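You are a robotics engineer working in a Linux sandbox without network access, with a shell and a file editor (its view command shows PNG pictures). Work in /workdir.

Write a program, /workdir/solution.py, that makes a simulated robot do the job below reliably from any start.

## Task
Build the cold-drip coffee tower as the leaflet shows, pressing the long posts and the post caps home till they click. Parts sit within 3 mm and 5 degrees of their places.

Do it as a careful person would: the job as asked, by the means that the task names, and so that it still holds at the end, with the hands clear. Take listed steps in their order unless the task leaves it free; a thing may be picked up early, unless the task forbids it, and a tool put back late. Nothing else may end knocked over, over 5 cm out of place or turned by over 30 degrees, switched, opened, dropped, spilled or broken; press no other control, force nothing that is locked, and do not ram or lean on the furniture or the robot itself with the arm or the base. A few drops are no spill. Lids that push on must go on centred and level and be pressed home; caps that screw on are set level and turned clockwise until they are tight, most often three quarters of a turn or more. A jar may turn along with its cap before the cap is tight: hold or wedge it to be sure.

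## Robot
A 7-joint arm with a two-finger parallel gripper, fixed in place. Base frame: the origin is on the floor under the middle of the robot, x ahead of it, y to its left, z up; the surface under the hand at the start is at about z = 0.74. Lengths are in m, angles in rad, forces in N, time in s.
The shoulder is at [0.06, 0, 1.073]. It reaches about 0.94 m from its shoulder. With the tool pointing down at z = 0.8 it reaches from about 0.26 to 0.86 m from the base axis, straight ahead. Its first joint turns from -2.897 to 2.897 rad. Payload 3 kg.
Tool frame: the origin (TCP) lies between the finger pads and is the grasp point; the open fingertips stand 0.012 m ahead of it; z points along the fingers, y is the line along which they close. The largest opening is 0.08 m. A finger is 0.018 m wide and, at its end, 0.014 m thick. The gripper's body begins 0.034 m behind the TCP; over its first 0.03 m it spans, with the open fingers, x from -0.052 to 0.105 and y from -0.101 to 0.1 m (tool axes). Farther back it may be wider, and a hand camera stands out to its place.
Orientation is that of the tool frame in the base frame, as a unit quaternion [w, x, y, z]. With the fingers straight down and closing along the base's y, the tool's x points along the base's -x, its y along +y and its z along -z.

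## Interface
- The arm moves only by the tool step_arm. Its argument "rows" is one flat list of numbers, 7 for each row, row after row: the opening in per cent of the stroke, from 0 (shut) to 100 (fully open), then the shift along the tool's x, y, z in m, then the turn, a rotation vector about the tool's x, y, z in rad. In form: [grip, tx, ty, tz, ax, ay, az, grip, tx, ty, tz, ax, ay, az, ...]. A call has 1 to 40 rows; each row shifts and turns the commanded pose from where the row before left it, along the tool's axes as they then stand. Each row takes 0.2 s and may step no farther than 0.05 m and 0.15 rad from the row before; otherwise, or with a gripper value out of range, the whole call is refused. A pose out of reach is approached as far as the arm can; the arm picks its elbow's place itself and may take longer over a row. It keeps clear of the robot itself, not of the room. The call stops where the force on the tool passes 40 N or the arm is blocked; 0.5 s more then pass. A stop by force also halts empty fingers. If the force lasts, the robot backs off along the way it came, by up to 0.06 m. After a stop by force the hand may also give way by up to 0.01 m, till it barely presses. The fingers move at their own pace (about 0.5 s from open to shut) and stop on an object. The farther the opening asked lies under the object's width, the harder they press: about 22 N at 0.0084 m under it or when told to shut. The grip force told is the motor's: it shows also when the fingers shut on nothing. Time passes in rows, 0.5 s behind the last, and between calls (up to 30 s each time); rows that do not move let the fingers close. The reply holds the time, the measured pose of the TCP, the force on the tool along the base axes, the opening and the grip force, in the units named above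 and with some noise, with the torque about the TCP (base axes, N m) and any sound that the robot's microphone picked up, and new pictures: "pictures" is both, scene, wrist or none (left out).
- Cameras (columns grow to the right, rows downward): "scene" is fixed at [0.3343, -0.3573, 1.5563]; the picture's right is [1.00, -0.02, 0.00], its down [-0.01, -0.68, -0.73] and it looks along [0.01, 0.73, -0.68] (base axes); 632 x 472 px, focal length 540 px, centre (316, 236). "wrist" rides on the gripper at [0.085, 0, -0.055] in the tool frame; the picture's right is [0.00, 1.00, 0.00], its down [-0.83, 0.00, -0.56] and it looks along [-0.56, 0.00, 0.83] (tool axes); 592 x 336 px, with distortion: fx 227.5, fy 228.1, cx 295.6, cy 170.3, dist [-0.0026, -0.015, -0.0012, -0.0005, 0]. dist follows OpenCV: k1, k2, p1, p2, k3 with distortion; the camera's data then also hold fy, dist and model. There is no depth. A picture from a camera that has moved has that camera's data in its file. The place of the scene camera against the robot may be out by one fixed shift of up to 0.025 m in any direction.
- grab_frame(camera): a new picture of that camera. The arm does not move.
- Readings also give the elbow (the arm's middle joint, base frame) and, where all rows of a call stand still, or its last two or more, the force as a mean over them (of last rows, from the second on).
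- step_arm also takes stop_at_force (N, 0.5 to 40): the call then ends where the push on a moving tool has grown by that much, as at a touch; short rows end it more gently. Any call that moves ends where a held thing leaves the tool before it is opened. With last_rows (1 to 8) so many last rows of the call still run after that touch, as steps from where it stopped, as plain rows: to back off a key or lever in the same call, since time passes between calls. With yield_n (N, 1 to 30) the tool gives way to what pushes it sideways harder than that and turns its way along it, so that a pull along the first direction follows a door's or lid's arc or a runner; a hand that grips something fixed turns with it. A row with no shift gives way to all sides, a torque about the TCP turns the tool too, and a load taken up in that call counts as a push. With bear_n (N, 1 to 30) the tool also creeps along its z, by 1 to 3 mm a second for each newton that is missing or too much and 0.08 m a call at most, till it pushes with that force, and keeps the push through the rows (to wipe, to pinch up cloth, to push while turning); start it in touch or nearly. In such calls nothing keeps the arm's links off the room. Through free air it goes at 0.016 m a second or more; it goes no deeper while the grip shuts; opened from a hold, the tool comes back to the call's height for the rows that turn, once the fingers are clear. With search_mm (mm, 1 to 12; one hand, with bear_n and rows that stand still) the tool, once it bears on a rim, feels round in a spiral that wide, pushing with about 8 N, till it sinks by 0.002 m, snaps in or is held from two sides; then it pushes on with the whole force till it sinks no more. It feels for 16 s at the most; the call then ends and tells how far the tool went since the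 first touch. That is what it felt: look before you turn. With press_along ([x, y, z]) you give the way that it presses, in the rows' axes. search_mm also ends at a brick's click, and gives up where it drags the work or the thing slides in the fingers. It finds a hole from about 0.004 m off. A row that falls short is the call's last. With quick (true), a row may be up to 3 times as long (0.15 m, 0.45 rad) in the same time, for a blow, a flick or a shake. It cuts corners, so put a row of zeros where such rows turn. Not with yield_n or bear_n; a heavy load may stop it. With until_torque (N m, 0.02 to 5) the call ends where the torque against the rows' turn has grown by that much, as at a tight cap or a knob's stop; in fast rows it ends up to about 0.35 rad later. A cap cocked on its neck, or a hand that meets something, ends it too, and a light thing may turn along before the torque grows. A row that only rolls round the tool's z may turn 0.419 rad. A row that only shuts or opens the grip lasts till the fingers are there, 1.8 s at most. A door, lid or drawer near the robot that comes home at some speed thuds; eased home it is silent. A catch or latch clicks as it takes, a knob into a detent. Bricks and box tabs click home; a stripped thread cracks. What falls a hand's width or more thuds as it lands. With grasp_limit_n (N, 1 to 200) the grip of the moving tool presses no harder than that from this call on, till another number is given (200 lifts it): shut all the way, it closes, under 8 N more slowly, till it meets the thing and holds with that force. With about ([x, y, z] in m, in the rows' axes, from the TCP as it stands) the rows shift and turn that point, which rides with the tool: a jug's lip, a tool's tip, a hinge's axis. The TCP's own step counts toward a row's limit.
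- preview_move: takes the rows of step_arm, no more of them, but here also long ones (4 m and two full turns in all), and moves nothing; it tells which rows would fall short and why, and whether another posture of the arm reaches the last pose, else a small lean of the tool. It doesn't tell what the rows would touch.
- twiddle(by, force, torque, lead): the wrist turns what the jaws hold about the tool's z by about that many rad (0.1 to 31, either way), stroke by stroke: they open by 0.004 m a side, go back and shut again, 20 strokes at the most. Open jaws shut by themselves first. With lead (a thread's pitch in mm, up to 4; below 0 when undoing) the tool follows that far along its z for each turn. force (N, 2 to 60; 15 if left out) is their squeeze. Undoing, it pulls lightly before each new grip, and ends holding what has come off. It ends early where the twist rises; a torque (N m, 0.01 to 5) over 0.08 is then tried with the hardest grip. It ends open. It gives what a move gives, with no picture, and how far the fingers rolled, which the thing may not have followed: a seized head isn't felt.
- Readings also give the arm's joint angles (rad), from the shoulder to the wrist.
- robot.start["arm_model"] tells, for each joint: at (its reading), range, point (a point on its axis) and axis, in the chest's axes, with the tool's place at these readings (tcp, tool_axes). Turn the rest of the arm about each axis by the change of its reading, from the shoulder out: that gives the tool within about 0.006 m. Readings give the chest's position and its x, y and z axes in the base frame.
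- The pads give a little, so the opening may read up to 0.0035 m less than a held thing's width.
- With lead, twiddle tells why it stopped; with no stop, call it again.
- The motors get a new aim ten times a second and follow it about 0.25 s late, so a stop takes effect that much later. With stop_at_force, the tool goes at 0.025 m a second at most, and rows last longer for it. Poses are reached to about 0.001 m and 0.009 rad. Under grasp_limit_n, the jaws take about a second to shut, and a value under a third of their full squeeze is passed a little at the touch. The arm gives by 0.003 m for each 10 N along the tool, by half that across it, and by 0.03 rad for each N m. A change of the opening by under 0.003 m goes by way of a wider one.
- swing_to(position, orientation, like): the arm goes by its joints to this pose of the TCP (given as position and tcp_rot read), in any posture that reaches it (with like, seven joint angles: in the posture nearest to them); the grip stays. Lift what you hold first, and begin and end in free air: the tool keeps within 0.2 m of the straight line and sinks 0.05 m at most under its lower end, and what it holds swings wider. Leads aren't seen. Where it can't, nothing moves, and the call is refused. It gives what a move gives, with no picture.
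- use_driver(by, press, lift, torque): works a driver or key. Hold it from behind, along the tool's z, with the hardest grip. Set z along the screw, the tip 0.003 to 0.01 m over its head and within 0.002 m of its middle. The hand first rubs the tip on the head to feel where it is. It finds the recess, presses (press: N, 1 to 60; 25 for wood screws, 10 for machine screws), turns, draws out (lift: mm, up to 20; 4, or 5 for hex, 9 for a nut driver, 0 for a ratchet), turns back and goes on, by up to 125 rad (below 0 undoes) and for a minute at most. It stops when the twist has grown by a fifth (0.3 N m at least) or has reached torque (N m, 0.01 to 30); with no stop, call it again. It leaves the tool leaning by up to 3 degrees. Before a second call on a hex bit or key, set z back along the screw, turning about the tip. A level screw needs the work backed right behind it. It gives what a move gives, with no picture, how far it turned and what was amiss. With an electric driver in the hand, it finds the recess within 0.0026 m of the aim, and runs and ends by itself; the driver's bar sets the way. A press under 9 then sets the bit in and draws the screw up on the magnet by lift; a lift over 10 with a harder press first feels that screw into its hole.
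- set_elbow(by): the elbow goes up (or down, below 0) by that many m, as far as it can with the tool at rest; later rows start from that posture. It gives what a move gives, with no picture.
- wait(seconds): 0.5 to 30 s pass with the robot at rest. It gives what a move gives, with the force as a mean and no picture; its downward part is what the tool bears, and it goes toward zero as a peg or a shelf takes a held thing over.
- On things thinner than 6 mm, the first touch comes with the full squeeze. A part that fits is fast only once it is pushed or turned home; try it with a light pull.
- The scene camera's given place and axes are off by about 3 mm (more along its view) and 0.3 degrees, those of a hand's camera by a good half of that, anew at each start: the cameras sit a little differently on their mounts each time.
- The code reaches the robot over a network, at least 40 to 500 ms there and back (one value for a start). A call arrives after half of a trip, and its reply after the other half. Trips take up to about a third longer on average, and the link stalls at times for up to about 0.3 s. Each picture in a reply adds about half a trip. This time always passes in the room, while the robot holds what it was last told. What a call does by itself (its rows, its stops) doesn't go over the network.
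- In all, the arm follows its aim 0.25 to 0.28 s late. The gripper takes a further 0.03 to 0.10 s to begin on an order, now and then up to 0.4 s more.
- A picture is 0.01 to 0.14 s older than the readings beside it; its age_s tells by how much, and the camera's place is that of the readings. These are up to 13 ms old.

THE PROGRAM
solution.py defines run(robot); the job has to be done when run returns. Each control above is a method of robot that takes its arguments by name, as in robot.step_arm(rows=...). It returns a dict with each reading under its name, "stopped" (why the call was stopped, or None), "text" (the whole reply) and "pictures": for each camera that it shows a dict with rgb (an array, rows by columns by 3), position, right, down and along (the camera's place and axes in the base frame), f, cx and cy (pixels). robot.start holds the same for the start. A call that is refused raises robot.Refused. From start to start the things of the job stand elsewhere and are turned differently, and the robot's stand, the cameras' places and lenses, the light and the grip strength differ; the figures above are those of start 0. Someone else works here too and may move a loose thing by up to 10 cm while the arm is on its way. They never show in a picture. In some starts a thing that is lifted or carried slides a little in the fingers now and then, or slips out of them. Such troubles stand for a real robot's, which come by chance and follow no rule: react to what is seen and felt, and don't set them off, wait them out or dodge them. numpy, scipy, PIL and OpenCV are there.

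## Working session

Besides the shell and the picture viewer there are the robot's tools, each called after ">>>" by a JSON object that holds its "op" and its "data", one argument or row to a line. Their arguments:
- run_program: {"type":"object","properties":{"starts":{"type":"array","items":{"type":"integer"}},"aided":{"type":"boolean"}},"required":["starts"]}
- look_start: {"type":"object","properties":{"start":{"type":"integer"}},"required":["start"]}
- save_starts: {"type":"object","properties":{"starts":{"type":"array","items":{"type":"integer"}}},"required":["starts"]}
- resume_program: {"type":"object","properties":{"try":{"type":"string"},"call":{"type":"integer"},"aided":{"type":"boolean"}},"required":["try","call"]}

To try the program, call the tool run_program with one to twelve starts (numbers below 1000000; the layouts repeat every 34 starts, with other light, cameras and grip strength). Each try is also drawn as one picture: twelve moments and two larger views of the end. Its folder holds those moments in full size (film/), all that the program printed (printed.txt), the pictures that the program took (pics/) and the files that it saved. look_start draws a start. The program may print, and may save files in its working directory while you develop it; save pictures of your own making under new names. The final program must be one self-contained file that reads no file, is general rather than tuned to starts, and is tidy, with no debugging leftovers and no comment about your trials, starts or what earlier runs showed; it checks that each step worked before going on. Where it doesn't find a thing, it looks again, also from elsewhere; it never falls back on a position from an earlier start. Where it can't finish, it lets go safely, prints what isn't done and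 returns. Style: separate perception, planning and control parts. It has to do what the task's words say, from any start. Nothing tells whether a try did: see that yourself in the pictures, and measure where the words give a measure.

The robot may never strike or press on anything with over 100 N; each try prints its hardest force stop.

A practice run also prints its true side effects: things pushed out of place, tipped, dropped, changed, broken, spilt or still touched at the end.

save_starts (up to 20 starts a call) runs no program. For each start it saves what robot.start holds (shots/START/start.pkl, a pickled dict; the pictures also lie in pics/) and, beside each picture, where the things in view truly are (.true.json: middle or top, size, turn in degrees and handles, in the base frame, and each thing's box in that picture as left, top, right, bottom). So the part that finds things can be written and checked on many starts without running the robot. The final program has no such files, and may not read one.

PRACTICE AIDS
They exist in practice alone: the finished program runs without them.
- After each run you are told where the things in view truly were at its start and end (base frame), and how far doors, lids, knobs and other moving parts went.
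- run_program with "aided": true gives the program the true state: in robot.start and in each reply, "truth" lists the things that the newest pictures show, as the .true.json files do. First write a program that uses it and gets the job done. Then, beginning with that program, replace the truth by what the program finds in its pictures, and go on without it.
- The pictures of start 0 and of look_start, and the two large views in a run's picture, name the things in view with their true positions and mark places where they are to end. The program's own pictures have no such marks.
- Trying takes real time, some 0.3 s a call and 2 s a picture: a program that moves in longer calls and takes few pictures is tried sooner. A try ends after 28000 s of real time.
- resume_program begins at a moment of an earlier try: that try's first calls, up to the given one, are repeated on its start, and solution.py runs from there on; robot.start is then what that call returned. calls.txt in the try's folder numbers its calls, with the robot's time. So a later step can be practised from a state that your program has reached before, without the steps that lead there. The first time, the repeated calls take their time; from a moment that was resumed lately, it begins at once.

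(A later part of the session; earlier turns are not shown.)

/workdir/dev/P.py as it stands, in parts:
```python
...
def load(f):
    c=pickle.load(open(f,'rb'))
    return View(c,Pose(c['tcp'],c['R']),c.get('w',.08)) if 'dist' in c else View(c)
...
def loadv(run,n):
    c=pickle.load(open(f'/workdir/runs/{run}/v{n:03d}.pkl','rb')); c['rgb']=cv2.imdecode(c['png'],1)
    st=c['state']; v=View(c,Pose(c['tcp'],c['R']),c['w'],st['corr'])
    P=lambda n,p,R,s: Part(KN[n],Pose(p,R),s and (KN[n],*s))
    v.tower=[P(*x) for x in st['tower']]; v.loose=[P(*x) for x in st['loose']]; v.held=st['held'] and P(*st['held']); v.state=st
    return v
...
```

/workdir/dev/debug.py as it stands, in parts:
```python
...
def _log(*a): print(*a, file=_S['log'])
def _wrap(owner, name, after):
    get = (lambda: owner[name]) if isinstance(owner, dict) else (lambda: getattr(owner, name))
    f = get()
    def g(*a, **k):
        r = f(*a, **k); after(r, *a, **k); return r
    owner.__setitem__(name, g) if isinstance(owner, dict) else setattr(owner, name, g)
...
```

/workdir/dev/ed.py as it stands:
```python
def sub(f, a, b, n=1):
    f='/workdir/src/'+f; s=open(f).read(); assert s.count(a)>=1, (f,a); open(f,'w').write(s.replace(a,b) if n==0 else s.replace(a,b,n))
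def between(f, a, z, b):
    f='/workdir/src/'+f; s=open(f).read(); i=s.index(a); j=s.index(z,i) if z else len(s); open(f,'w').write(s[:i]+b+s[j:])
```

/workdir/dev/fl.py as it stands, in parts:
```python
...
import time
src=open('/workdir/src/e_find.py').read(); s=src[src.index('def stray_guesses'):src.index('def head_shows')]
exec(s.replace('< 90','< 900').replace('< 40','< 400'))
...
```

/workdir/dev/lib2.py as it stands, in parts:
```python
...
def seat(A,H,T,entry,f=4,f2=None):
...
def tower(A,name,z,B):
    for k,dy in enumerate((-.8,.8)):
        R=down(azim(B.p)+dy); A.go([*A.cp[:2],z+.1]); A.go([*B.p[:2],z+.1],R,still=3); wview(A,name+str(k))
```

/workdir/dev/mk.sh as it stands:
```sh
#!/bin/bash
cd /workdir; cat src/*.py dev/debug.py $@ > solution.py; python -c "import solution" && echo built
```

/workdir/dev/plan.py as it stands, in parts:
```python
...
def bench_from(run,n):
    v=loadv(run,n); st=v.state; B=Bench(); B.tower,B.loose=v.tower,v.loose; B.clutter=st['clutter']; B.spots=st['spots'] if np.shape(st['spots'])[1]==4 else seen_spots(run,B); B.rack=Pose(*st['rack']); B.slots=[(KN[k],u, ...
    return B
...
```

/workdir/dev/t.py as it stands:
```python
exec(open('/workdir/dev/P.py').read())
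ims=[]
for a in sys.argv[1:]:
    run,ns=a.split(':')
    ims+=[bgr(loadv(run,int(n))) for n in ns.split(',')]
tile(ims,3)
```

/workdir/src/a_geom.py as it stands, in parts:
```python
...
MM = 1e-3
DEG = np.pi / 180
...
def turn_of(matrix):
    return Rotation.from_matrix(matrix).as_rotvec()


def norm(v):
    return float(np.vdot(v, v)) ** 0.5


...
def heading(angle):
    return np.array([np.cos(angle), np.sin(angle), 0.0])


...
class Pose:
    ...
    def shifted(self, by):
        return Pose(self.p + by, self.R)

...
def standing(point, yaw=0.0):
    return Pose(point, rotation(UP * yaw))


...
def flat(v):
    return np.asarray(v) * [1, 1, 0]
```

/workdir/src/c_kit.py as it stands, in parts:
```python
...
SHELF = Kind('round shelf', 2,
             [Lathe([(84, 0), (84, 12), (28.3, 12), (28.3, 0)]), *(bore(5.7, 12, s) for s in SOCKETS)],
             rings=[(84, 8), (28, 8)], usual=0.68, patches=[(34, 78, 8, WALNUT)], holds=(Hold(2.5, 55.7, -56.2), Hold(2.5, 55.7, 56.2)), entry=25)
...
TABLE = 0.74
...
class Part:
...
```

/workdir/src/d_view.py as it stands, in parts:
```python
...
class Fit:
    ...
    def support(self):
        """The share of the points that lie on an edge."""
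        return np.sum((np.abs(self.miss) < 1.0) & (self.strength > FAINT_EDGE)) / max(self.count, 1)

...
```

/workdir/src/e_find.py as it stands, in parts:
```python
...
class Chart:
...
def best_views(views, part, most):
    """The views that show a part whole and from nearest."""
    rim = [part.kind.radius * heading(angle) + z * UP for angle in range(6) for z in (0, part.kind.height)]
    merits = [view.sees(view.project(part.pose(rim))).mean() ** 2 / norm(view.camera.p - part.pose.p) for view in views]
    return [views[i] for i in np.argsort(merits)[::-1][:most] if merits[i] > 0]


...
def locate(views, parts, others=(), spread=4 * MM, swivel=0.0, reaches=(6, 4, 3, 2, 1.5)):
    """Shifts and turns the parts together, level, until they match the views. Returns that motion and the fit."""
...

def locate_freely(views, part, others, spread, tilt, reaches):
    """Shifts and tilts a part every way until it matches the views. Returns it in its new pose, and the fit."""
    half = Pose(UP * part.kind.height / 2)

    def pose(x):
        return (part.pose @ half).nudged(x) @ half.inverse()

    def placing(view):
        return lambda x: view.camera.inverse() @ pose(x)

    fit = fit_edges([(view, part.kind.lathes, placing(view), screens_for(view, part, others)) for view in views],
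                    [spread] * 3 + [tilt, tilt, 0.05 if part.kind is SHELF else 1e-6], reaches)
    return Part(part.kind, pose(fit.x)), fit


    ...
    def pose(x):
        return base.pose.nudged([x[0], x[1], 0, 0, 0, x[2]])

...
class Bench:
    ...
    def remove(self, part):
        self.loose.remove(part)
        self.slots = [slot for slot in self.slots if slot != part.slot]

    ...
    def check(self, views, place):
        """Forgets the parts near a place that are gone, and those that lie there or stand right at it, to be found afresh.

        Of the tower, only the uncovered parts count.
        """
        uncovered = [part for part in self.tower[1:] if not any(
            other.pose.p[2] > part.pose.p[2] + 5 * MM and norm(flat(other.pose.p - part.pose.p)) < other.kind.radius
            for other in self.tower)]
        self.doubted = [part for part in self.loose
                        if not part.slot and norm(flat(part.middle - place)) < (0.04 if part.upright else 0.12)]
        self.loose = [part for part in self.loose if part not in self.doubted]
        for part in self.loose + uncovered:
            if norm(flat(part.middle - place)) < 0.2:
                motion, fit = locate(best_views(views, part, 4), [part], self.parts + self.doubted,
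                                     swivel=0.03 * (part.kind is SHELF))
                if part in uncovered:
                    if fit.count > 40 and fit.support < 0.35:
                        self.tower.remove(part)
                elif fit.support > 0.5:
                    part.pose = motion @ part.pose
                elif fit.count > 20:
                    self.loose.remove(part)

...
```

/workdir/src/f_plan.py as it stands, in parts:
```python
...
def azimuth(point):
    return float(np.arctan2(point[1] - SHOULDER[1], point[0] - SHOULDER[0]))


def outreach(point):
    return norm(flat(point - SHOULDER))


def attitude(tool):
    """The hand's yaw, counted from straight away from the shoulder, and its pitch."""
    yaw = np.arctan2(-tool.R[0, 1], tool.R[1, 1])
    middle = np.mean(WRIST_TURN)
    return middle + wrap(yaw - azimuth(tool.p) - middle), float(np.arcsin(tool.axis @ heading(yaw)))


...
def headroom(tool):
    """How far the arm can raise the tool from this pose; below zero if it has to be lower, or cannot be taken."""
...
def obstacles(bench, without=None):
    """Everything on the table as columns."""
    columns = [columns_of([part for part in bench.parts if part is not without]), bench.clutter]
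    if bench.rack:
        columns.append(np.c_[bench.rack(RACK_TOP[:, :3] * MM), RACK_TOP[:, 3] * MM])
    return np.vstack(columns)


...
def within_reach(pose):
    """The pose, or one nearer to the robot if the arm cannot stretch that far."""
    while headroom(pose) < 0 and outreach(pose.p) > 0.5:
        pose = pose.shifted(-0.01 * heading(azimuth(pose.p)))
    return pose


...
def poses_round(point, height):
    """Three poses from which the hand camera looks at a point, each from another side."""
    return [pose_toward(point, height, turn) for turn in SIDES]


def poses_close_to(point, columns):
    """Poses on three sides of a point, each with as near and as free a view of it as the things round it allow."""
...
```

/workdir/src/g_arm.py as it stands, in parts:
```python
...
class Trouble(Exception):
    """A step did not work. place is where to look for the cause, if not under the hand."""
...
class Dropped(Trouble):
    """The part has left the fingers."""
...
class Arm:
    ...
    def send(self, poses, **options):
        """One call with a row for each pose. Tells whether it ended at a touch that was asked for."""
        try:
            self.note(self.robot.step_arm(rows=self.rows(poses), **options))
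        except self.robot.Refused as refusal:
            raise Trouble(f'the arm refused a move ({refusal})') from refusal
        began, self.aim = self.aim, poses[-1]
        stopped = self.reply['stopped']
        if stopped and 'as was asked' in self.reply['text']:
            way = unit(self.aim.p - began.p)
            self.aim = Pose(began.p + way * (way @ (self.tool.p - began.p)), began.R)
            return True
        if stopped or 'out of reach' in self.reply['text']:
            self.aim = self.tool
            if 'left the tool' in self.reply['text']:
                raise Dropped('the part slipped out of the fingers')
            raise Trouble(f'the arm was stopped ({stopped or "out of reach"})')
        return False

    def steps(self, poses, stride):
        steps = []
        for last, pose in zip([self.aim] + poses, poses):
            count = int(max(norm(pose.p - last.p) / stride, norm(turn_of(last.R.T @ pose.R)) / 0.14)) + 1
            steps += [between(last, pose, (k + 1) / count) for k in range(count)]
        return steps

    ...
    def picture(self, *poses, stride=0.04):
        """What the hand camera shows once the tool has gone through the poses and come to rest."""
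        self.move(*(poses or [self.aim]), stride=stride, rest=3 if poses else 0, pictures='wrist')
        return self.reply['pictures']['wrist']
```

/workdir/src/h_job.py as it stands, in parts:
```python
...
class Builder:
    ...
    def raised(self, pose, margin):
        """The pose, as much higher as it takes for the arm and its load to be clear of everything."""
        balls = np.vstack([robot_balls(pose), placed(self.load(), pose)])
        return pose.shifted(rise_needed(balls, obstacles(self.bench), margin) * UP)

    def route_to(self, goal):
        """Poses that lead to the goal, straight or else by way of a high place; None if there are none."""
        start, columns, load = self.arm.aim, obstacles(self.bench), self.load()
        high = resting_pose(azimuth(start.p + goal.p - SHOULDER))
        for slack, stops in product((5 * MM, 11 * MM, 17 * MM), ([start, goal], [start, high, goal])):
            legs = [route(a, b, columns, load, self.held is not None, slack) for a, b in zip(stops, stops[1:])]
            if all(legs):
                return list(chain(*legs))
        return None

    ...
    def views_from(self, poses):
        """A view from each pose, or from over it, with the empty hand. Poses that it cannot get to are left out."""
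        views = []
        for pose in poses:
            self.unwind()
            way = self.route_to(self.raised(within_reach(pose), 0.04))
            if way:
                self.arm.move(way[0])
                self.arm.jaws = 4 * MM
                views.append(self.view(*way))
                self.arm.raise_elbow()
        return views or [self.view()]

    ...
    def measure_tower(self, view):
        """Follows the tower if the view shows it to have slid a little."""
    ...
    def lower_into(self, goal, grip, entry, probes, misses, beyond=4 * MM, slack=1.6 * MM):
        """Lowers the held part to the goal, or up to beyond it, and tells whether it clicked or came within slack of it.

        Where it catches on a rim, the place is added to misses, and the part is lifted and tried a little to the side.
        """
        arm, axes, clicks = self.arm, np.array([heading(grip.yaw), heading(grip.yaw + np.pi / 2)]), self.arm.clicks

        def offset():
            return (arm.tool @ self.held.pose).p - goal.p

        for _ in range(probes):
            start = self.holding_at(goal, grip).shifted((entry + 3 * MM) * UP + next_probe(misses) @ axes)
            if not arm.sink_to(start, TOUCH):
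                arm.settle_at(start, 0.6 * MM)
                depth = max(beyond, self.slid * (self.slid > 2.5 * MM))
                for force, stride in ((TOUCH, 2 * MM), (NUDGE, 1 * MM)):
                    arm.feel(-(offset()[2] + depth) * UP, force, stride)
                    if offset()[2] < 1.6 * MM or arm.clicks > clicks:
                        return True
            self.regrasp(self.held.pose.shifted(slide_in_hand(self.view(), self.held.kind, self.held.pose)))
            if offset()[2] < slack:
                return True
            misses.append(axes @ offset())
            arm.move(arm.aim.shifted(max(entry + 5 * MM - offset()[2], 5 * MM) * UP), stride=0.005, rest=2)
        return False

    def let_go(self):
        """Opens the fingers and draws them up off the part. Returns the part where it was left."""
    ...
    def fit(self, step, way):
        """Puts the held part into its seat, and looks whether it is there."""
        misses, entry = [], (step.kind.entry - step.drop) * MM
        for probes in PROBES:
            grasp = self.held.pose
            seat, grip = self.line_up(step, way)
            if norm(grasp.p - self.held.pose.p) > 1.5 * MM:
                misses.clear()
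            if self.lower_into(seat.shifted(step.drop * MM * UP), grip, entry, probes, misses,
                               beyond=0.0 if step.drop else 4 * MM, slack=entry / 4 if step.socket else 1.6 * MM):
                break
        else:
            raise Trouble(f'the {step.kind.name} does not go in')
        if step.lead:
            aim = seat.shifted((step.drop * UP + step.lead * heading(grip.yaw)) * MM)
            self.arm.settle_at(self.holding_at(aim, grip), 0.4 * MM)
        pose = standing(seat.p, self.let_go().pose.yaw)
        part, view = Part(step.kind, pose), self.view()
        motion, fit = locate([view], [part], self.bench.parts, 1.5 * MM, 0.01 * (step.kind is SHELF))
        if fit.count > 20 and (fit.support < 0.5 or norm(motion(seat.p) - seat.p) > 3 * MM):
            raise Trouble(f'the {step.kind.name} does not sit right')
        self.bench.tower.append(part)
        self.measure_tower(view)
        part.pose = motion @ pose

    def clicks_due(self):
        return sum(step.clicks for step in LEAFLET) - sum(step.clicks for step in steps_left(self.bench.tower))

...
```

```bash
cd /workdir; cat > /tmp/q.py <<'EOF'
import sys; sys.path.insert(0,'/workdir/dev')
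from P import *
for n in range(68,85):
    v=loadv('039_start139',n); c=pickle.load(open(f'/workdir/runs/039_start139/v{n:03d}.pkl','rb'))
    h=v.held and (v.tool@v.held.pose)
    print(n,'call',c['call']-1,(v.tool.p-[0,0,TABLE])*1e3,'axis',v.tool.axis*1e3,'turn %.1f'%(attitude(v.tool)[0]/DEG), h and ('part axis',h.axis*1e3,'yaw %.1f'%(h.yaw/DEG)), 'tower yaw %.1f'%(v.tower[0].pose.yaw/DEG))
EOF
python /tmp/q.py; python dev/t.py 039_start139:70,71,72,75,77,78
```

```text
68 call 280 [ 87.5 584.9  34.5] axis [   -1.      -2.65 -1000.  ] turn -38.6 None tower yaw 18.0
69 call 284 [ 87.4 583.   45.4] axis [   2.47   -5.47 -999.98] turn -38.6 ('part axis', array([ -1.65,   3.65, 999.99]), 'yaw 28.9') tower yaw 18.0
70 call 287 [507.8 460.9 337.3] axis [  -3.65  -13.96 -999.9 ] turn -7.8 ('part axis', array([  1.53,   6.7 , 999.98]), 'yaw 18.4') tower yaw 18.0
71 call 294 [581.1 371.8 317.6] axis [ -25.36   29.11 -999.25] turn 4.1 ('part axis', array([ 22.69, -32.61, 999.21]), 'yaw 20.0') tower yaw 19.4
72 call 298 [509.3 460.5 342.5] axis [ -26.08   20.68 -999.45] turn -8.0 ('part axis', array([ 23.3 , -24.1 , 999.44]), 'yaw 18.1') tower yaw 19.4
73 call 304 [578.9 371.8 322.2] axis [  51.     41.47 -997.84] turn 3.5 ('part axis', array([ 18.56, -31.71, 999.32]), 'yaw 19.6') tower yaw 19.6
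74 call 311 [578.4 371.1 322.9] axis [  54.27   38.33 -997.79] turn 3.4 ('part axis', array([ 15.3 , -28.71, 999.47]), 'yaw 19.5') tower yaw 19.6
75 call 317 [581.5 374.7 326.8] axis [  71.91    6.81 -997.39] turn 3.9 ('part axis', array([ -2.47,   3.54, 999.99]), 'yaw 20.0') tower yaw 19.6
76 call 326 [580.4 370.8 321.9] axis [  44.53   41.57 -998.14] turn 4.2 ('part axis', array([ 24.95, -31.19, 999.2 ]), 'yaw 20.1') tower yaw 19.6
77 call 330 [512.4 460.  356.1] axis [  -4.73  120.59 -992.69] turn -8.1 ('part axis', array([  74.55, -113.01,  990.79]), 'yaw 17.9') tower yaw 19.6
78 call 340 [582.1 367.5 365.1] axis [  71.37    7.24 -997.42] turn 2.1 None tower yaw 17.0
79 call 344 [346.3 422.4  73.7] axis [ -77.36  110.1  -990.91] turn -16.6 None tower yaw 16.9
80 call 351 [368.2 385.8  43.5] axis [   -1.2     -2.56 -1000.  ] turn -11.6 ('part axis', array([ -4.18,  -1.91, 999.99]), 'yaw 0.0') tower yaw 16.9
81 call 354 [605.4 436.  335.6] axis [ -79.09  106.3  -991.18] turn -2.2 ('part axis', array([  73.31, -110.52,  991.17]), 'yaw -3.1') tower yaw 16.9
82 call 362 [612.4 430.8 383.3] axis [  -6.96   -4.42 -999.97] turn -1.1 None tower yaw 16.9
83 call 366 [283.5 373.9  64.3] axis [ -75.09  106.01 -991.53] turn -9.6 None tower yaw 17.4
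84 call 371 [292.2 312.9 260.7] axis [   -1.2     1.6 -1000. ] turn 20.1 None tower yaw 17.4
```

View /workdir/view/a.png

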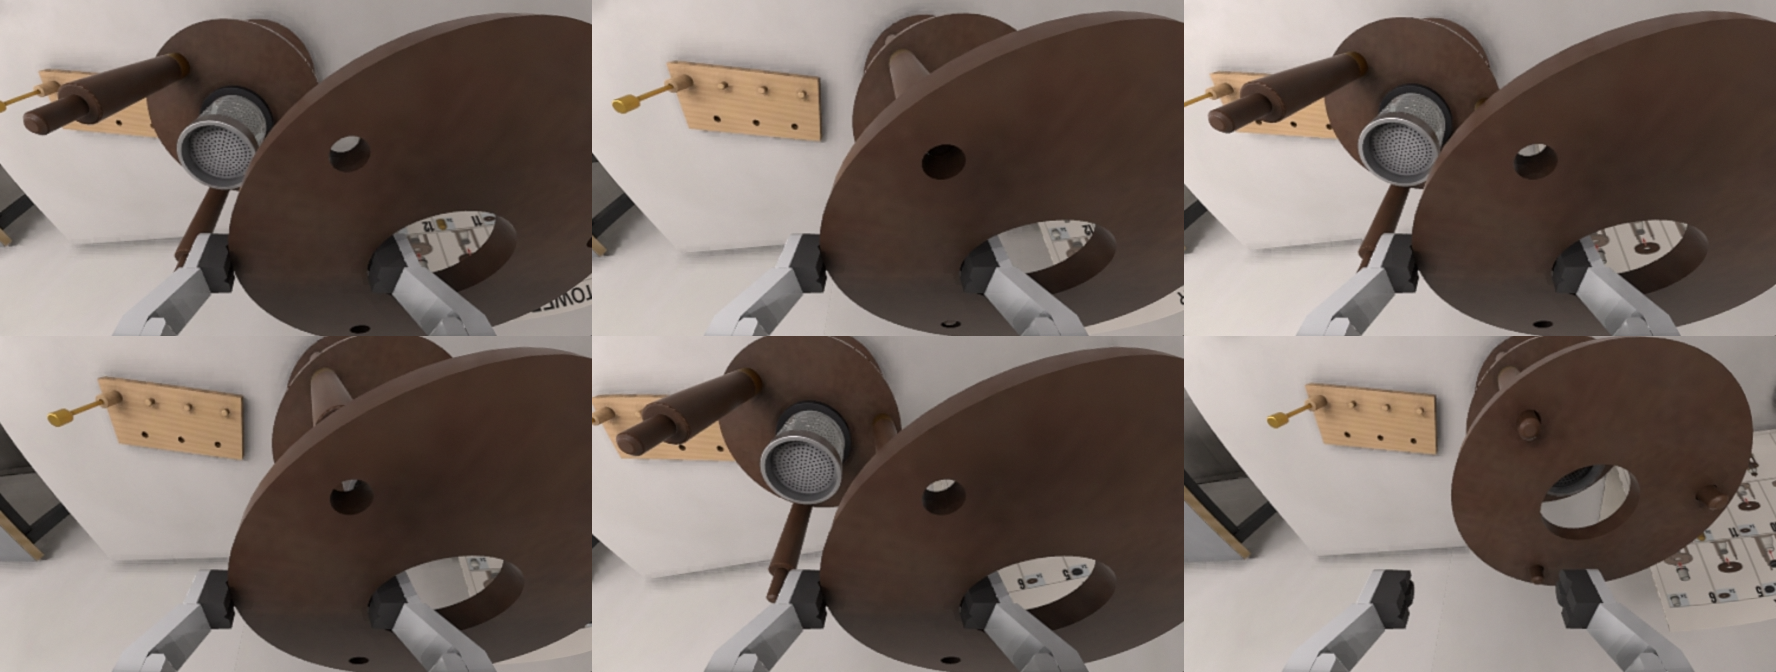

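```bash
cd /workdir; cp -r src src_039; cat > /tmp/e6.py <<'EOF'
from ed import *
between('g_arm.py','''        began, self.aim = self.aim, poses[-1]''','''    def steps(''','''        stopped, text = self.reply['stopped'], self.reply['text']
        if not stopped and 'out of reach' not in text:
            self.aim = poses[-1]
            return False
        self.aim = self.tool
        if 'left the tool' in text:
            raise Dropped('the part slipped out of the fingers')
        if 'as was asked' not in text:
            raise Trouble(f'the arm was stopped ({stopped or "out of reach"})')
        return True

''')
sub('g_arm.py','''pictures='wrist')
        return self.reply''','''pictures='wrist')
        if norm(self.aim.p - self.tool.p) > 4 * MM or norm(turn_of(self.aim.R @ self.tool.R.T)) > 0.015:
            self.aim = self.tool
        return self.reply''')
sub('h_job.py','''if offset()[2] < 1.6 * MM or arm.clicks > clicks:''','''if offset()[2] < (5 if arm.clicks > clicks else 1.6) * MM:''')
sub('h_job.py','''tells whether it clicked or came within slack of it.''','''tells whether it clicked home or came within slack of it.''')
between('h_job.py','''        pose = standing(seat.p, self.let_go().pose.yaw)''','''    def clicks_due(''','''        self.confirm(Part(step.kind, standing(seat.p, self.let_go().pose.yaw)))

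    def confirm(self, part):
        """Adds a part just let go to the tower if it shows in its seat: from over it or, in case of doubt, from all round."""
        bench, view = self.bench, self.view()
        bench.tower.append(part)
        pose = seated([view], part, bench.parts, 0.5)
        if pose is None:
            views = self.views_from(poses_close_to(part.middle, obstacles(bench, part)))
            pose = seated(best_views(views + [view], part, 4), part, bench.parts, 0.45)
        if pose is None:
            bench.tower.remove(part)
            raise Trouble(f'the {part.kind.name} does not sit right', part.middle)
        self.measure_tower(view)
        part.pose = pose

''')
sub('h_job.py','''        """Puts the held part into its seat, and looks whether it is there."""''','''        """Puts the held part into its seat."""''')
sub('e_find.py','''def locate_freely(''','''def seated(views, part, others, support):
    """Just where a part stands in its seat; None unless the views show it there with that much support."""
    motion, fit = locate(views, [part], others, 1.5 * MM, 0.01 * (part.kind is SHELF))
    pose = motion @ part.pose
    return pose if fit.count > 20 and fit.support > support and norm(pose.p - part.pose.p) < 3 * MM else None


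def locate_freely(''')
between('e_find.py','''        uncovered = [part for part in self.tower[1:] if not any(''','''        self.doubted = [part for part in self.loose
''','''        uncovered = [part for index, part in enumerate(self.tower) if index and not any(
            norm(flat(later.pose.p - part.pose.p)) < later.kind.radius for later in self.tower[index + 1:])]
''')
EOF
cd dev; cat ed.py; PYTHONPATH=. python /tmp/e6.py; cd ..; cat > /tmp/q.py <<'EOF'
import sys; sys.path.insert(0,'/workdir/dev')
from plan import *
def mock(run,n):
    v=loadv(run,n); b=Builder.__new__(Builder); b.bench=bench_from(run,n); b.held=None
    b.arm=type('A',(),dict(aim=v.tool,tool=v.tool,jaws=.004,opening=.004))(); return b
for run,n in (('039_start146',76),('039_start180',85),('039_start141',85)):
    b=mock(run,n); part=b.bench.tower[-1]; place=b.arm.tool.p; print(run,len(b.bench.tower),part.kind.name,outreach(part.pose.p))
    for name,poses in (('round',poses_round(place,.26)),('round.4',poses_round(b.bench.tower[0].pose.p,.4)),('close',poses_close_to(part.middle,obstacles(b.bench,part)))):
        for p in poses:
            g=b.raised(within_reach(p),.04); w=b.route_to(g)
            print('  ',name,(g.p-[0,0,TABLE])*1e3,'turn %.0f headroom %.0f'%(attitude(g)[0]/DEG,headroom(g)*1e3),bool(w))
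EOF
OMP_NUM_THREADS=1 python /tmp/q.py
```

```text
def sub(f, a, b, n=1):
    f='/workdir/src/'+f; s=open(f).read(); assert s.count(a)>=1, (f,a); open(f,'w').write(s.replace(a,b) if n==0 else s.replace(a,b,n))
def between(f, a, z, b):
    f='/workdir/src/'+f; s=open(f).read(); i=s.index(a); j=s.index(z,i) if z else len(s); open(f,'w').write(s[:i]+b+s[j:])
039_start146 14 round shelf 0.7650131182447286
   round [605.3  563.19 353.8 ] turn 20 headroom -77 False
   round [578.16 589.95 353.8 ] turn -95 headroom -83 False
   round [611.79 556.27 353.8 ] turn 135 headroom -76 False
   round.4 [572.98 529.96 400.  ] turn 20 headroom 18 True
   round.4 [545.16 557.29 400.  ] turn -95 headroom 15 True
   round.4 [579.57 522.96 400.  ] turn 135 headroom 18 True
   close [551.67 507.9  460.8 ] turn 20 headroom 17 True
   close [525.03 534.15 460.8 ] turn -95 headroom 15 True
   close [557.99 501.17 460.8 ] turn 135 headroom 18 True
039_start180 17 post cap 0.7377455677051005
   round [811.37 207.6  260.  ] turn 20 headroom 36 True
   round [801.69 243.98 260.  ] turn -95 headroom 30 True
   round [813.42 198.46 260.  ] turn 135 headroom 37 True
   round.4 [572.66 530.6  400.  ] turn 20 headroom 17 True
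   round.4 [544.82 557.9  400.  ] turn -95 headroom 14 True
   round.4 [579.27 523.6  400.  ] turn 135 headroom 18 True
   close [505.1  539.78 477.5 ] turn 20 headroom 13 True
   close [475.66 564.43 477.5 ] turn -95 headroom 11 True
   close [512.1  533.45 477.5 ] turn 135 headroom 14 True
039_start141 15 post cap 0.721895969453406
   round [479.34 411.51 359.95] turn 20 headroom 273 True
   round [472.33 461.63 362.02] turn -95 headroom 238 True
   round [521.8  439.04 360.84] turn 135 headroom 218 True
   round.4 [542.53 404.31 400.  ] turn 20 headroom 188 True
   round.4 [539.53 454.82 400.  ] turn -95 headroom 149 True
   round.4 [587.04 428.37 400.  ] turn 135 headroom 123 True
   close [583.93 454.79 477.5 ] turn 20 headroom 23 True
   close [565.78 491.31 477.5 ] turn -95 headroom 4 True
   close [597.49 453.75 477.5 ] turn 135 headroom 7 True
```

```bash
cd /workdir; cat > /tmp/e7.py <<'EOF'
from ed import *
sub('h_job.py','''    def route_to(self, goal):''','''    def vantage(self, pose):
        """The pose, as much higher and nearer to the robot as it takes to be clear of everything and within reach."""
        while headroom(self.raised(pose, 0.04)) < 0 and outreach(pose.p) > 0.5:
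            pose = pose.shifted(-0.01 * heading(azimuth(pose.p)))
        return self.raised(pose, 0.04)

    def route_to(self, goal):''')
sub('h_job.py','self.route_to(self.raised(within_reach(pose), 0.04))','self.route_to(self.vantage(pose))')
sub('h_job.py','A view from each pose, or from over it, with','A view from each pose, or from near it, with')
EOF
cd dev; PYTHONPATH=. python /tmp/e7.py; cd ..; sed -i 's/g=b.raised(within_reach(p),.04)/g=b.vantage(p)/' /tmp/q.py; OMP_NUM_THREADS=1 python /tmp/q.py | head -4
cat >> dev/debug.py <<'EOF'
_wrap(globals(), 'seated', lambda r, views, part, others, support: (r is None or len(views) > 1) and _log('    seated', part.kind.name, len(views), r and (r.p - part.pose.p) * 1e3))
EOF
cat > dev/doubt.py <<'EOF'

# ---- forced second looks (development only)
_seated0, _locate1 = seated, locate
def seated(views, part, others, support):
    if len(views) == 1: return None
    m, f = _locate1(views, [part], others, 1.5 * MM, 0.01 * (part.kind is SHELF)); _log('    SECOND', part.kind.name, [v.n for v in views], f.x * 1e3, 'sup %.2f n %d' % (f.support, f.count))
    return _seated0(views, part, others, support)
EOF
dev/mk.sh dev/doubt.py; python dev/offs.py 039 "filter disc"; python dev/offs.py 039
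```

```text
039_start146 14 round shelf 0.7650131182447286
   round [584.43 541.63 353.8 ] turn 20 headroom 24 True
   round [558.37 567.41 359.53] turn -95 headroom 15 True
   round [590.66 534.97 357.1 ] turn 135 headroom 22 True
built
039_start133 [-0.8 -0.1 -0.1  0.2  0.9  0.3 -0.4 -0.3  0.8  0.1] 0 -3 0.62
039_start134 [-1.1  0.5 -0.2  0.2  0.4  0.2 -0.3  0.5 -1.3  0. ] -10 -4 0.66
039_start135 [ 0.6  0.8  0.1 -0.3 -0.3 -0.2  0.3  0.9  0.   0.9] 0 4 0.73
039_start136 [-0.1 -0.6  0.2 -0.4 -0.3  0.2 -0.4  0.1  0.1 -0.6] 0 -4 0.67
039_start137 [-0.   1.2  0.1  0.2  0.1 -0.2 -0.2  0.2 -0.4 -0.9] 0 0 0.60
039_start138 [-1.2 -0.2 -0.1  0.1  0.2 -0.1  0.3 -0.5  0.7 -0.4] 0 -1 0.66
039_start139 [-0.7 -0.1 -0.2 -0.1  0.3 -0.1  0.8  0.   0.5  1.3] 0 -3 0.67
039_start140 [-1.9  1.   0.1 -0.2  0.6 -0.  -1.2 -0.5 -1.7 -0.2] -10 -2 0.55
039_start141 [ 0.   0.   0.1  0.2 -0.2 -0.1  0.4  1.4  0.1  1.1] 0 0 0.70
039_start142 [-0.2  0.1  0.  -0.1 -0.   0.3 -0.2  0.  -0.8 -0.4] 0 -3 0.75
039_start146 [-0.1 -0.4  0.1 -0.3 -0.7  0.1  0.2 -0.8 -0.6  1.4] 20 -3 0.77
039_start180 [-0.2 -0.5 -0.1 -0.1 -0.8 -0.1  1.5 -0.8 -1.8 -0.5] 20 -3 0.79
part after (along camera, left); tower after; tower before; in-hand foot (tool x,y); last foot - goal
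long post         [ 0.2  0.   0.2 -0.  -0.   0.  -0.   0.1 -0.  -0. ] sd [0.3 0.4 0.2 0.2 0.3 0.2 0.9 0.8 0.7 0.7]
glass carafe      [-0.8 -0.3  0.   0.   0.1  0.1 -0.7 -0.   0.1 -0.1] sd [0.5 0.4 0.2 0.2 0.7 0.2 0.9 0.6 0.4 0.4]
funnel lid        [-0.4  0.1 -0.   0.  -0.   0.3  1.2  0.8 -0.1 -0. ] sd [0.6 0.3 0.3 0.1 0.4 0.2 1.  0.7 0.6 0.5]
round shelf       [-0.  -0.  -0.  -0.   0.1  0.2 -0.2 -0.3 -0.1  0.1] sd [0.4 0.5 0.4 0.5 0.3 0.4 0.7 0.9 0.7 0.7]
grounds cylinder  [-0.3 -0.1 -0.  -0.2  0.1  0.1  0.   0.3 -0.1 -0. ] sd [0.6 0.5 0.3 0.2 0.3 0.2 0.8 0.8 0.6 0.6]
filter disc       [-0.5  0.1  0.  -0.   0.   0.   0.1  0.  -0.4  0.1] sd [0.6 0.6 0.1 0.2 0.5 0.2 0.7 0.6 0.8 0.8]
shower lid        [-0.1 -0.1 -0.1 -0.1  0.1  0.2 -0.   0.4  0.   0.1] sd [0.5 0.7 0.4 0.4 0.3 0.2 0.8 1.  0.5 0.7]
short post        [-0.6  0.3 -0.1 -0.1 -0.  -0.  -0.3  0.   0.1  0.1] sd [0.9 0.5 0.2 0.2 0.4 0.3 1.1 1.  0.7 0.8]
post cap          [-0.2 -0.1 -0.  -0.1 -0.1  0.2 -0.6  0.4  0.4 -0. ] sd [0.5 0.4 0.3 0.2 0.4 0.4 0.7 0.8 0.6 0.5]
water flask       [-0.2  0.1 -0.   0.   0.1  0.2  0.6  0.1 -0.2  0.3] sd [1.  0.4 0.3 0.3 0.3 0.5 0.6 0.9 0.8 0.6]
flask lid         [-0.2 -0.  -0.  -0.1 -0.2 -0.  -0.4  0.3  0.2  0. ] sd [0.6 0.5 0.4 0.2 0.3 0.2 0.5 0.9 0.5 0.5]
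valve needle      [-0.6  1.  -0.   0.4  0.1 -0.2 -0.5 -1.   0.6  1. ] sd [0.9 0.9 0.5 0.5 0.5 0.2 0.6 0.9 1.  0.9]
part after (along camera, left); tower after; tower before; in-hand foot (tool x,y); last foot - goal
long post         [ 0.2  0.   0.2 -0.  -0.   0.  -0.   0.1 -0.  -0. ] sd [0.3 0.4 0.2 0.2 0.3 0.2 0.9 0.8 0.7 0.7]
glass carafe      [-0.8 -0.3  0.   0.   0.1  0.1 -0.7 -0.   0.1 -0.1] sd [0.5 0.4 0.2 0.2 0.7 0.2 0.9 0.6 0.4 0.4]
funnel lid        [-0.4  0.1 -0.   0.  -0.   0.3  1.2  0.8 -0.1 -0. ] sd [0.6 0.3 0.3 0.1 0.4 0.2 1.  0.7 0.6 0.5]
round shelf       [-0.  -0.  -0.  -0.   0.1  0.2 -0.2 -0.3 -0.1  0.1] sd [0.4 0.5 0.4 0.5 0.3 0.4 0.7 0.9 0.7 0.7]
grounds cylinder  [-0.3 -0.1 -0.  -0.2  0.1  0.1  0.   0.3 -0.1 -0. ] sd [0.6 0.5 0.3 0.2 0.3 0.2 0.8 0.8 0.6 0.6]
filter disc       [-0.5  0.1  0.  -0.   0.   0.   0.1  0.  -0.4  0.1] sd [0.6 0.6 0.1 0.2 0.5 0.2 0.7 0.6 0.8 0.8]
shower lid        [-0.1 -0.1 -0.1 -0.1  0.1  0.2 -0.   0.4  0.   0.1] sd [0.5 0.7 0.4 0.4 0.3 0.2 0.8 1.  0.5 0.7]
short post        [-0.6  0.3 -0.1 -0.1 -0.  -0.  -0.3  0.   0.1  0.1] sd [0.9 0.5 0.2 0.2 0.4 0.3 1.1 1.  0.7 0.8]
post cap          [-0.2 -0.1 -0.  -0.1 -0.1  0.2 -0.6  0.4  0.4 -0. ] sd [0.5 0.4 0.3 0.2 0.4 0.4 0.7 0.8 0.6 0.5]
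water flask       [-0.2  0.1 -0.   0.   0.1  0.2  0.6  0.1 -0.2  0.3] sd [1.  0.4 0.3 0.3 0.3 0.5 0.6 0.9 0.8 0.6]
flask lid         [-0.2 -0.  -0.  -0.1 -0.2 -0.  -0.4  0.3  0.2  0. ] sd [0.6 0.5 0.4 0.2 0.3 0.2 0.5 0.9 0.5 0.5]
valve needle      [-0.6  1.  -0.   0.4  0.1 -0.2 -0.5 -1.   0.6  1. ] sd [0.9 0.9 0.5 0.5 0.5 0.2 0.6 0.9 1.  0.9]
```

```bash
cd /workdir; sed -i 's/if len(views) == 1: return None/if len(views) == 1: return None if _plan.get("doubt") else _seated0(views, part, others, support)/' dev/doubt.py
cat > dev/drops.json <<'EOF'
{"143":{"doubt":1,"setbacks":14},
 "214":{"doubt":1,"setbacks":14},
 "144":{"drops":[["filter disc",1,0.15],["post cap",1,0.15],["valve needle",1,0.15]],"setbacks":14},
 "145":{"drops":[["filter disc",1,0.35],["post cap",2,0.3],["shower lid",1,0.1]],"setbacks":14},
 "147":{"drops":[["filter disc",1,0.55],["post cap",3,0.55]],"setbacks":14},
 "148":{"drops":[["filter disc",1,0.25],["post cap",1,0.4],["post cap",3,0.2]],"setbacks":14}}
EOF
dev/mk.sh dev/drop.py dev/doubt.py
```

```text
built
```

>>> {"op": "run_program", "data": {
  "starts": [143,214,144,145,147,148]
}}

```text
start 143: the program ran to its end; ended at 1390 s after 527 calls; force stops 0; side effects: none; picture: runs/040_start143/film.png
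truly, at the start (base frame, m): tower base middle [0.589, 0.076, 0.751], turned -15.0 degrees; short post middle [0.745, -0.034, 0.822], turned -95.0 degrees; short post middle [0.741, -0.09, 0.822], turned -95.0 degrees; short post middle [0.736, -0.145, 0.822], turned -95.0 degrees; round shelf middle [0.662, 0.316, 0.746], turned -97.0 degrees; round shelf middle [0.579, 0.538, 0.746], turned 102.0 degrees; glass carafe middle [0.465, -0.171, 0.792], turned 93.0 degrees; funnel lid middle [0.435, 0.219, 0.75], turned -83.0 degrees; grounds cylinder middle [0.643, -0.219, 0.777], turned 161.0 degrees; filter disc middle [0.523, 0.346, 0.769], turned -171.0 degrees; shower lid middle [0.441, 0.377, 0.749], turned 53.0 degrees; water flask middle [0.522, -0.315, 0.792], turned -105.0 degrees; flask lid middle [0.743, 0.546, 0.75], turned -146.0 degrees; valve needle middle [0.731, -0.198, 0.807], turned -95.0 degrees; long post middle [0.8, -0.056, 0.839], turned -95.0 degrees; post cap middle [0.482, -0.062, 0.751], turned 108.0 degrees
truly, at the end (base frame, m): tower base middle [0.589, 0.076, 0.751], turned -15.0 degrees; short post middle [0.525, 0.058, 0.989], turned -14.0 degrees; short post middle [0.605, 0.14, 0.989], turned -146.0 degrees; short post middle [0.635, 0.029, 0.989], turned -35.0 degrees; round shelf middle [0.589, 0.076, 0.918], turned 105.0 degrees; round shelf middle [0.589, 0.076, 1.035], turned 105.0 degrees; glass carafe middle [0.588, 0.076, 0.809], turned 67.0 degrees; grounds cylinder middle [0.589, 0.076, 0.944], turned 136.0 degrees; filter disc middle [0.588, 0.076, 0.943], turned 144.0 degrees; shower lid middle [0.589, 0.076, 0.984], turned -22.0 degrees; water flask middle [0.589, 0.076, 1.078], turned -70.0 degrees; flask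 lid middle [0.588, 0.076, 1.132], turned 8.0 degrees; valve needle middle [0.587, 0.077, 1.098], turned -75.0 degrees; long post middle [0.525, 0.059, 0.844], turned -155.0 degrees; post cap middle [0.605, 0.14, 1.052], turned 102.0 degrees; long post middle [0.606, 0.14, 0.844], turned -155.0 degrees
The tower is built.

start 214: the program ran to its end; ended at 1705 s after 426 calls; force stops 0; side effects: none; picture: runs/040_start214/film.png
truly, at the start (base frame, m): tower base middle [0.585, 0.559, 0.751], turned -46.0 degrees; short post middle [0.534, 0.342, 0.822], turned -51.0 degrees; short post middle [0.569, 0.298, 0.822], turned -51.0 degrees; short post middle [0.604, 0.255, 0.822], turned -51.0 degrees; round shelf middle [0.333, 0.662, 0.746], turned -44.0 degrees; round shelf middle [0.066, 0.685, 0.746], turned 131.0 degrees; glass carafe middle [0.51, 0.156, 0.792], turned 132.0 degrees; funnel lid middle [0.24, 0.406, 0.75], turned 30.0 degrees; grounds cylinder middle [0.705, 0.131, 0.777], turned 19.0 degrees; filter disc middle [0.486, 0.467, 0.769], turned 155.0 degrees; shower lid middle [0.163, 0.499, 0.749], turned -75.0 degrees; water flask middle [0.863, 0.233, 0.792], turned -178.0 degrees; flask lid middle [0.185, 0.774, 0.75], turned -89.0 degrees; valve needle middle [0.638, 0.214, 0.807], turned -51.0 degrees; long post middle [0.589, 0.363, 0.839], turned -51.0 degrees; post cap middle [0.408, 0.251, 0.751], turned -146.0 degrees
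truly, at the end (base frame, m): tower base middle [0.585, 0.559, 0.751], turned -46.0 degrees; short post middle [0.534, 0.342, 0.822], turned -51.0 degrees; short post middle [0.569, 0.298, 0.822], turned -51.0 degrees; short post middle [0.604, 0.255, 0.822], turned -51.0 degrees; round shelf middle [0.585, 0.558, 0.918], turned -46.0 degrees; round shelf middle [0.066, 0.685, 0.746], turned 131.0 degrees; glass carafe middle [0.584, 0.558, 0.809], turned 156.0 degrees; grounds cylinder middle [0.585, 0.557, 0.944], turned 72.0 degrees; filter disc middle [0.584, 0.559, 0.943], turned 120.0 degrees; shower lid middle [0.163, 0.499, 0.749], turned -75.0 degrees; water flask middle [0.863, 0.233, 0.792], turned -178.0 degrees; flask lid middle [0.185, 0.774, 0.75], turned -89.0 degrees; valve needle middle [0.638, 0.214, 0.807], turned -51.0 degrees; long post middle [0.633, 0.604, 0.844], turned 23.0 degrees; post cap middle [0.408, 0.251, 0.751], turned -146.0 degrees; long post middle [0.521, 0.577, 0.844], turned 23.0 degrees
Setback: the filter disc does not sit right.
Setback: the hand cannot get at the filter disc.
Setback: the hand cannot get at the filter disc.
Setback: the hand cannot get at the filter disc.
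Setback: the hand cannot get at the filter disc.
Setback: the hand cannot get at the filter disc.
Setback: the hand cannot get at the filter disc.
Setback: the hand cannot get at the filter disc.
Setback: the hand cannot get at the filter disc.
Setback: the hand cannot get at the filter disc.
Setback: the hand cannot get at the filter disc.
Setback: the hand cannot get at the filter disc.
Setback: the hand cannot get at the filter disc.
Setback: the hand cannot get at the filter disc.
Not done: these parts are not in the tower: filter disc, shower lid, short post, short post, short post, round shelf, post cap, post cap, post cap, water flask, flask lid, valve needle.
Not done: a post or a cap was not heard to click home.

start 144: the program ran to its end; ended at 1357 s after 551 calls; force stops 0; side effects: none; picture: runs/040_start144/film.png
truly, at the start (base frame, m): tower base middle [0.522, 0.465, 0.751], turned 143.0 degrees; short post middle [0.672, 0.331, 0.822], turned -76.0 degrees; short post middle [0.685, 0.276, 0.822], turned -76.0 degrees; short post middle [0.699, 0.222, 0.822], turned -76.0 degrees; round shelf middle [0.384, 0.655, 0.746], turned 135.0 degrees; round shelf middle [0.109, 0.756, 0.746], turned 30.0 degrees; glass carafe middle [0.555, 0.155, 0.792], turned 60.0 degrees; funnel lid middle [0.32, 0.441, 0.75], turned 48.0 degrees; grounds cylinder middle [0.655, 0.051, 0.777], turned 28.0 degrees; filter disc middle [0.369, 0.337, 0.769], turned -177.0 degrees; shower lid middle [0.203, 0.577, 0.749], turned -32.0 degrees; water flask middle [0.831, 0.025, 0.792], turned 16.0 degrees; flask lid middle [0.3, 0.801, 0.75], turned -7.0 degrees; valve needle middle [0.711, 0.17, 0.807], turned -76.0 degrees; long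 post middle [0.731, 0.327, 0.839], turned -76.0 degrees; post cap middle [0.592, 0.359, 0.751], turned 35.0 degrees
truly, at the end (base frame, m): tower base middle [0.522, 0.465, 0.751], turned 143.0 degrees; short post middle [0.497, 0.525, 0.989], turned -117.0 degrees; short post middle [0.482, 0.412, 0.989], turned -117.0 degrees; round shelf middle [0.523, 0.465, 0.918], turned 143.0 degrees; round shelf middle [0.522, 0.465, 1.035], turned 22.0 degrees; glass carafe middle [0.522, 0.465, 0.809], turned 33.0 degrees; funnel lid middle [0.523, 0.465, 0.864], turned 81.0 degrees; grounds cylinder middle [0.523, 0.465, 0.944], turned 31.0 degrees; filter disc middle [0.523, 0.465, 0.943], turned 176.0 degrees; shower lid middle [0.523, 0.464, 0.984], turned -59.0 degrees; water flask middle [0.521, 0.464, 1.078], turned 60.0 degrees; flask lid middle [0.521, 0.465, 1.132], turned -24.0 degrees; valve needle middle [0.521, 0.465, 1.098], turned -50.0 degrees; long post middle [0.497, 0.525, 0.844], turned -107.0 degrees; post cap middle [0.588, 0.456, 1.052], turned 57.0 degrees; long post middle [0.482, 0.412, 0.844], turned -118.0 degrees
Setback: the part slipped out of the fingers.
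Setback: the part slipped out of the fingers.
Setback: the part slipped out of the fingers.
The tower is built.

start 145: the program ran to its end; ended at 1326 s after 519 calls; force stops 0; side effects: none; picture: runs/040_start145/film.png
truly, at the start (base frame, m): tower base middle [0.434, 0.506, 0.751], turned 137.0 degrees; short post middle [0.466, 0.332, 0.822], turned -42.0 degrees; short post middle [0.507, 0.294, 0.822], turned -42.0 degrees; short post middle [0.549, 0.257, 0.822], turned -42.0 degrees; round shelf middle [0.237, 0.643, 0.746], turned -36.0 degrees; round shelf middle [0.039, 0.645, 0.746], turned -25.0 degrees; glass carafe middle [0.437, 0.169, 0.792], turned 100.0 degrees; funnel lid middle [0.254, 0.38, 0.75], turned -55.0 degrees; grounds cylinder middle [0.623, 0.44, 0.777], turned 79.0 degrees; filter disc middle [0.217, 0.461, 0.769], turned -74.0 degrees; shower lid middle [0.149, 0.407, 0.749], turned -69.0 degrees; water flask middle [0.549, 0.031, 0.792], turned 128.0 degrees; flask lid middle [0.179, 0.819, 0.75], turned 47.0 degrees; valve needle middle [0.588, 0.221, 0.807], turned -42.0 degrees; long post middle [0.517, 0.361, 0.839], turned -42.0 degrees; post cap middle [0.317, 0.354, 0.751], turned 129.0 degrees
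truly, at the end (base frame, m): tower base middle [0.434, 0.506, 0.751], turned 137.0 degrees; short post middle [0.415, 0.569, 0.989], turned -103.0 degrees; short post middle [0.389, 0.458, 0.989], turned 37.0 degrees; short post middle [0.499, 0.491, 0.989], turned 68.0 degrees; round shelf middle [0.435, 0.506, 0.918], turned -103.0 degrees; round shelf middle [0.434, 0.506, 1.035], turned -103.0 degrees; glass carafe middle [0.435, 0.506, 0.809], turned 133.0 degrees; grounds cylinder middle [0.434, 0.506, 0.944], turned 136.0 degrees; filter disc middle [0.435, 0.506, 0.943], turned -67.0 degrees; shower lid middle [0.434, 0.505, 0.984], turned -103.0 degrees; water flask middle [0.434, 0.505, 1.078], turned -172.0 degrees; flask lid middle [0.434, 0.506, 1.132], turned 39.0 degrees; valve needle middle [0.434, 0.507, 1.098], turned -13.0 degrees; long post middle [0.415, 0.57, 0.844], turned 27.0 degrees; post cap middle [0.389, 0.458, 1.052], turned 136.0 degrees; long post middle [0.389, 0.458, 0.844], turned 27.0 degrees
Setback: the glass carafe is not where it was.
Setback: the part slipped out of the fingers.
Setback: the part slipped out of the fingers.
Setback: the part slipped out of the fingers.
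Setback: the part slipped out of the fingers.
The tower is built.

start 147: the program ran to its end; ended at 1221 s after 495 calls; force stops 0; side effects: none; picture: runs/040_start147/film.png
truly, at the start (base frame, m): tower base middle [0.498, 0.35, 0.751], turned 47.0 degrees; short post middle [0.689, 0.31, 0.822], turned -67.0 degrees; short post middle [0.711, 0.259, 0.822], turned -67.0 degrees; short post middle [0.733, 0.207, 0.822], turned -67.0 degrees; round shelf middle [0.345, 0.47, 0.746], turned -45.0 degrees; round shelf middle [0.166, 0.609, 0.746], turned -20.0 degrees; glass carafe middle [0.592, 0.096, 0.792], turned 157.0 degrees; funnel lid middle [0.198, 0.285, 0.75], turned 135.0 degrees; grounds cylinder middle [0.801, 0.026, 0.777], turned 10.0 degrees; filter disc middle [0.379, 0.246, 0.769], turned -39.0 degrees; shower lid middle [0.147, 0.363, 0.749], turned -65.0 degrees; water flask middle [0.678, -0.141, 0.792], turned 93.0 degrees; flask lid middle [0.26, 0.242, 0.75], turned 43.0 degrees; valve needle middle [0.754, 0.158, 0.807], turned -67.0 degrees; long post middle [0.747, 0.316, 0.839], turned -67.0 degrees; post cap middle [0.617, 0.2, 0.751], turned 104.0 degrees
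truly, at the end (base frame, m): tower base middle [0.498, 0.35, 0.751], turned 47.0 degrees; short post middle [0.449, 0.395, 0.989], turned 37.0 degrees; short post middle [0.483, 0.286, 0.989], turned -103.0 degrees; short post middle [0.561, 0.369, 0.989], turned -3.0 degrees; round shelf middle [0.498, 0.351, 0.918], turned 47.0 degrees; round shelf middle [0.498, 0.35, 1.035], turned -73.0 degrees; glass carafe middle [0.497, 0.35, 0.809], turned 164.0 degrees; grounds cylinder middle [0.498, 0.35, 0.944], turned 77.0 degrees; filter disc middle [0.498, 0.35, 0.943], turned 17.0 degrees; water flask middle [0.499, 0.35, 1.078], turned 140.0 degrees; flask lid middle [0.499, 0.35, 1.132], turned 9.0 degrees; valve needle middle [0.499, 0.35, 1.098], turned -43.0 degrees; long post middle [0.45, 0.395, 0.844], turned -114.0 degrees; post cap middle [0.561, 0.369, 1.052], turned 62.0 degrees; long post middle [0.483, 0.286, 0.844], turned -103.0 degrees; post cap middle [0.483, 0.286, 1.052], turned 127.0 degrees
Setback: the part slipped out of the fingers.
Setback: the hand cannot get at the filter disc.
Setback: the part slipped out of the fingers.
The tower is built.

start 148: the program ran to its end; ended at 1589 s after 590 calls; force stops 0; side effects: none; picture: runs/040_start148/film.png
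truly, at the start (base frame, m): tower base middle [0.332, 0.403, 0.751], turned -45.0 degrees; short post middle [0.482, 0.316, 0.822], turned -44.0 degrees; short post middle [0.522, 0.277, 0.822], turned -44.0 degrees; short post middle [0.563, 0.238, 0.822], turned -44.0 degrees; round shelf middle [0.23, 0.573, 0.746], turned -40.0 degrees; round shelf middle [-0.028, 0.686, 0.746], turned -71.0 degrees; glass carafe middle [0.428, 0.202, 0.792], turned -110.0 degrees; funnel lid middle [0.179, 0.366, 0.75], turned 68.0 degrees; grounds cylinder middle [0.733, 0.343, 0.777], turned -63.0 degrees; filter disc middle [0.067, 0.813, 0.769], turned 154.0 degrees; shower lid middle [0.06, 0.543, 0.749], turned -45.0 degrees; water flask middle [0.573, 0.093, 0.792], turned -151.0 degrees; flask lid middle [0.173, 0.711, 0.75], turned 127.0 degrees; valve needle middle [0.601, 0.201, 0.807], turned -44.0 degrees; long post middle [0.534, 0.344, 0.839], turned -44.0 degrees; post cap middle [0.42, 0.483, 0.751], turned 130.0 degrees
truly, at the end (base frame, m): tower base middle [0.332, 0.403, 0.751], turned -45.0 degrees; short post middle [0.268, 0.42, 0.989], turned -96.0 degrees; short post middle [0.379, 0.449, 0.989], turned 36.0 degrees; short post middle [0.349, 0.339, 0.989], turned 76.0 degrees; round shelf middle [0.333, 0.404, 0.918], turned -45.0 degrees; round shelf middle [0.332, 0.403, 1.035], turned -45.0 degrees; glass carafe middle [0.333, 0.403, 0.809], turned 26.0 degrees; grounds cylinder middle [0.333, 0.403, 0.944], turned -18.0 degrees; filter disc middle [0.333, 0.402, 0.943], turned 106.0 degrees; water flask middle [0.333, 0.403, 1.078], turned -125.0 degrees; flask lid middle [0.334, 0.404, 1.132], turned 114.0 degrees; valve needle middle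 [0.334, 0.404, 1.098], turned -4.0 degrees; long post middle [0.269, 0.42, 0.844], turned 35.0 degrees; post cap middle [0.349, 0.339, 1.052], turned -153.0 degrees; long post middle [0.379, 0.45, 0.844], turned 25.0 degrees; post cap middle [0.268, 0.42, 1.052], turned 59.0 degrees
Setback: the part slipped out of the fingers.
Setback: the part slipped out of the fingers.
Setback: the post cap is not where it was.
The tower is built.
```

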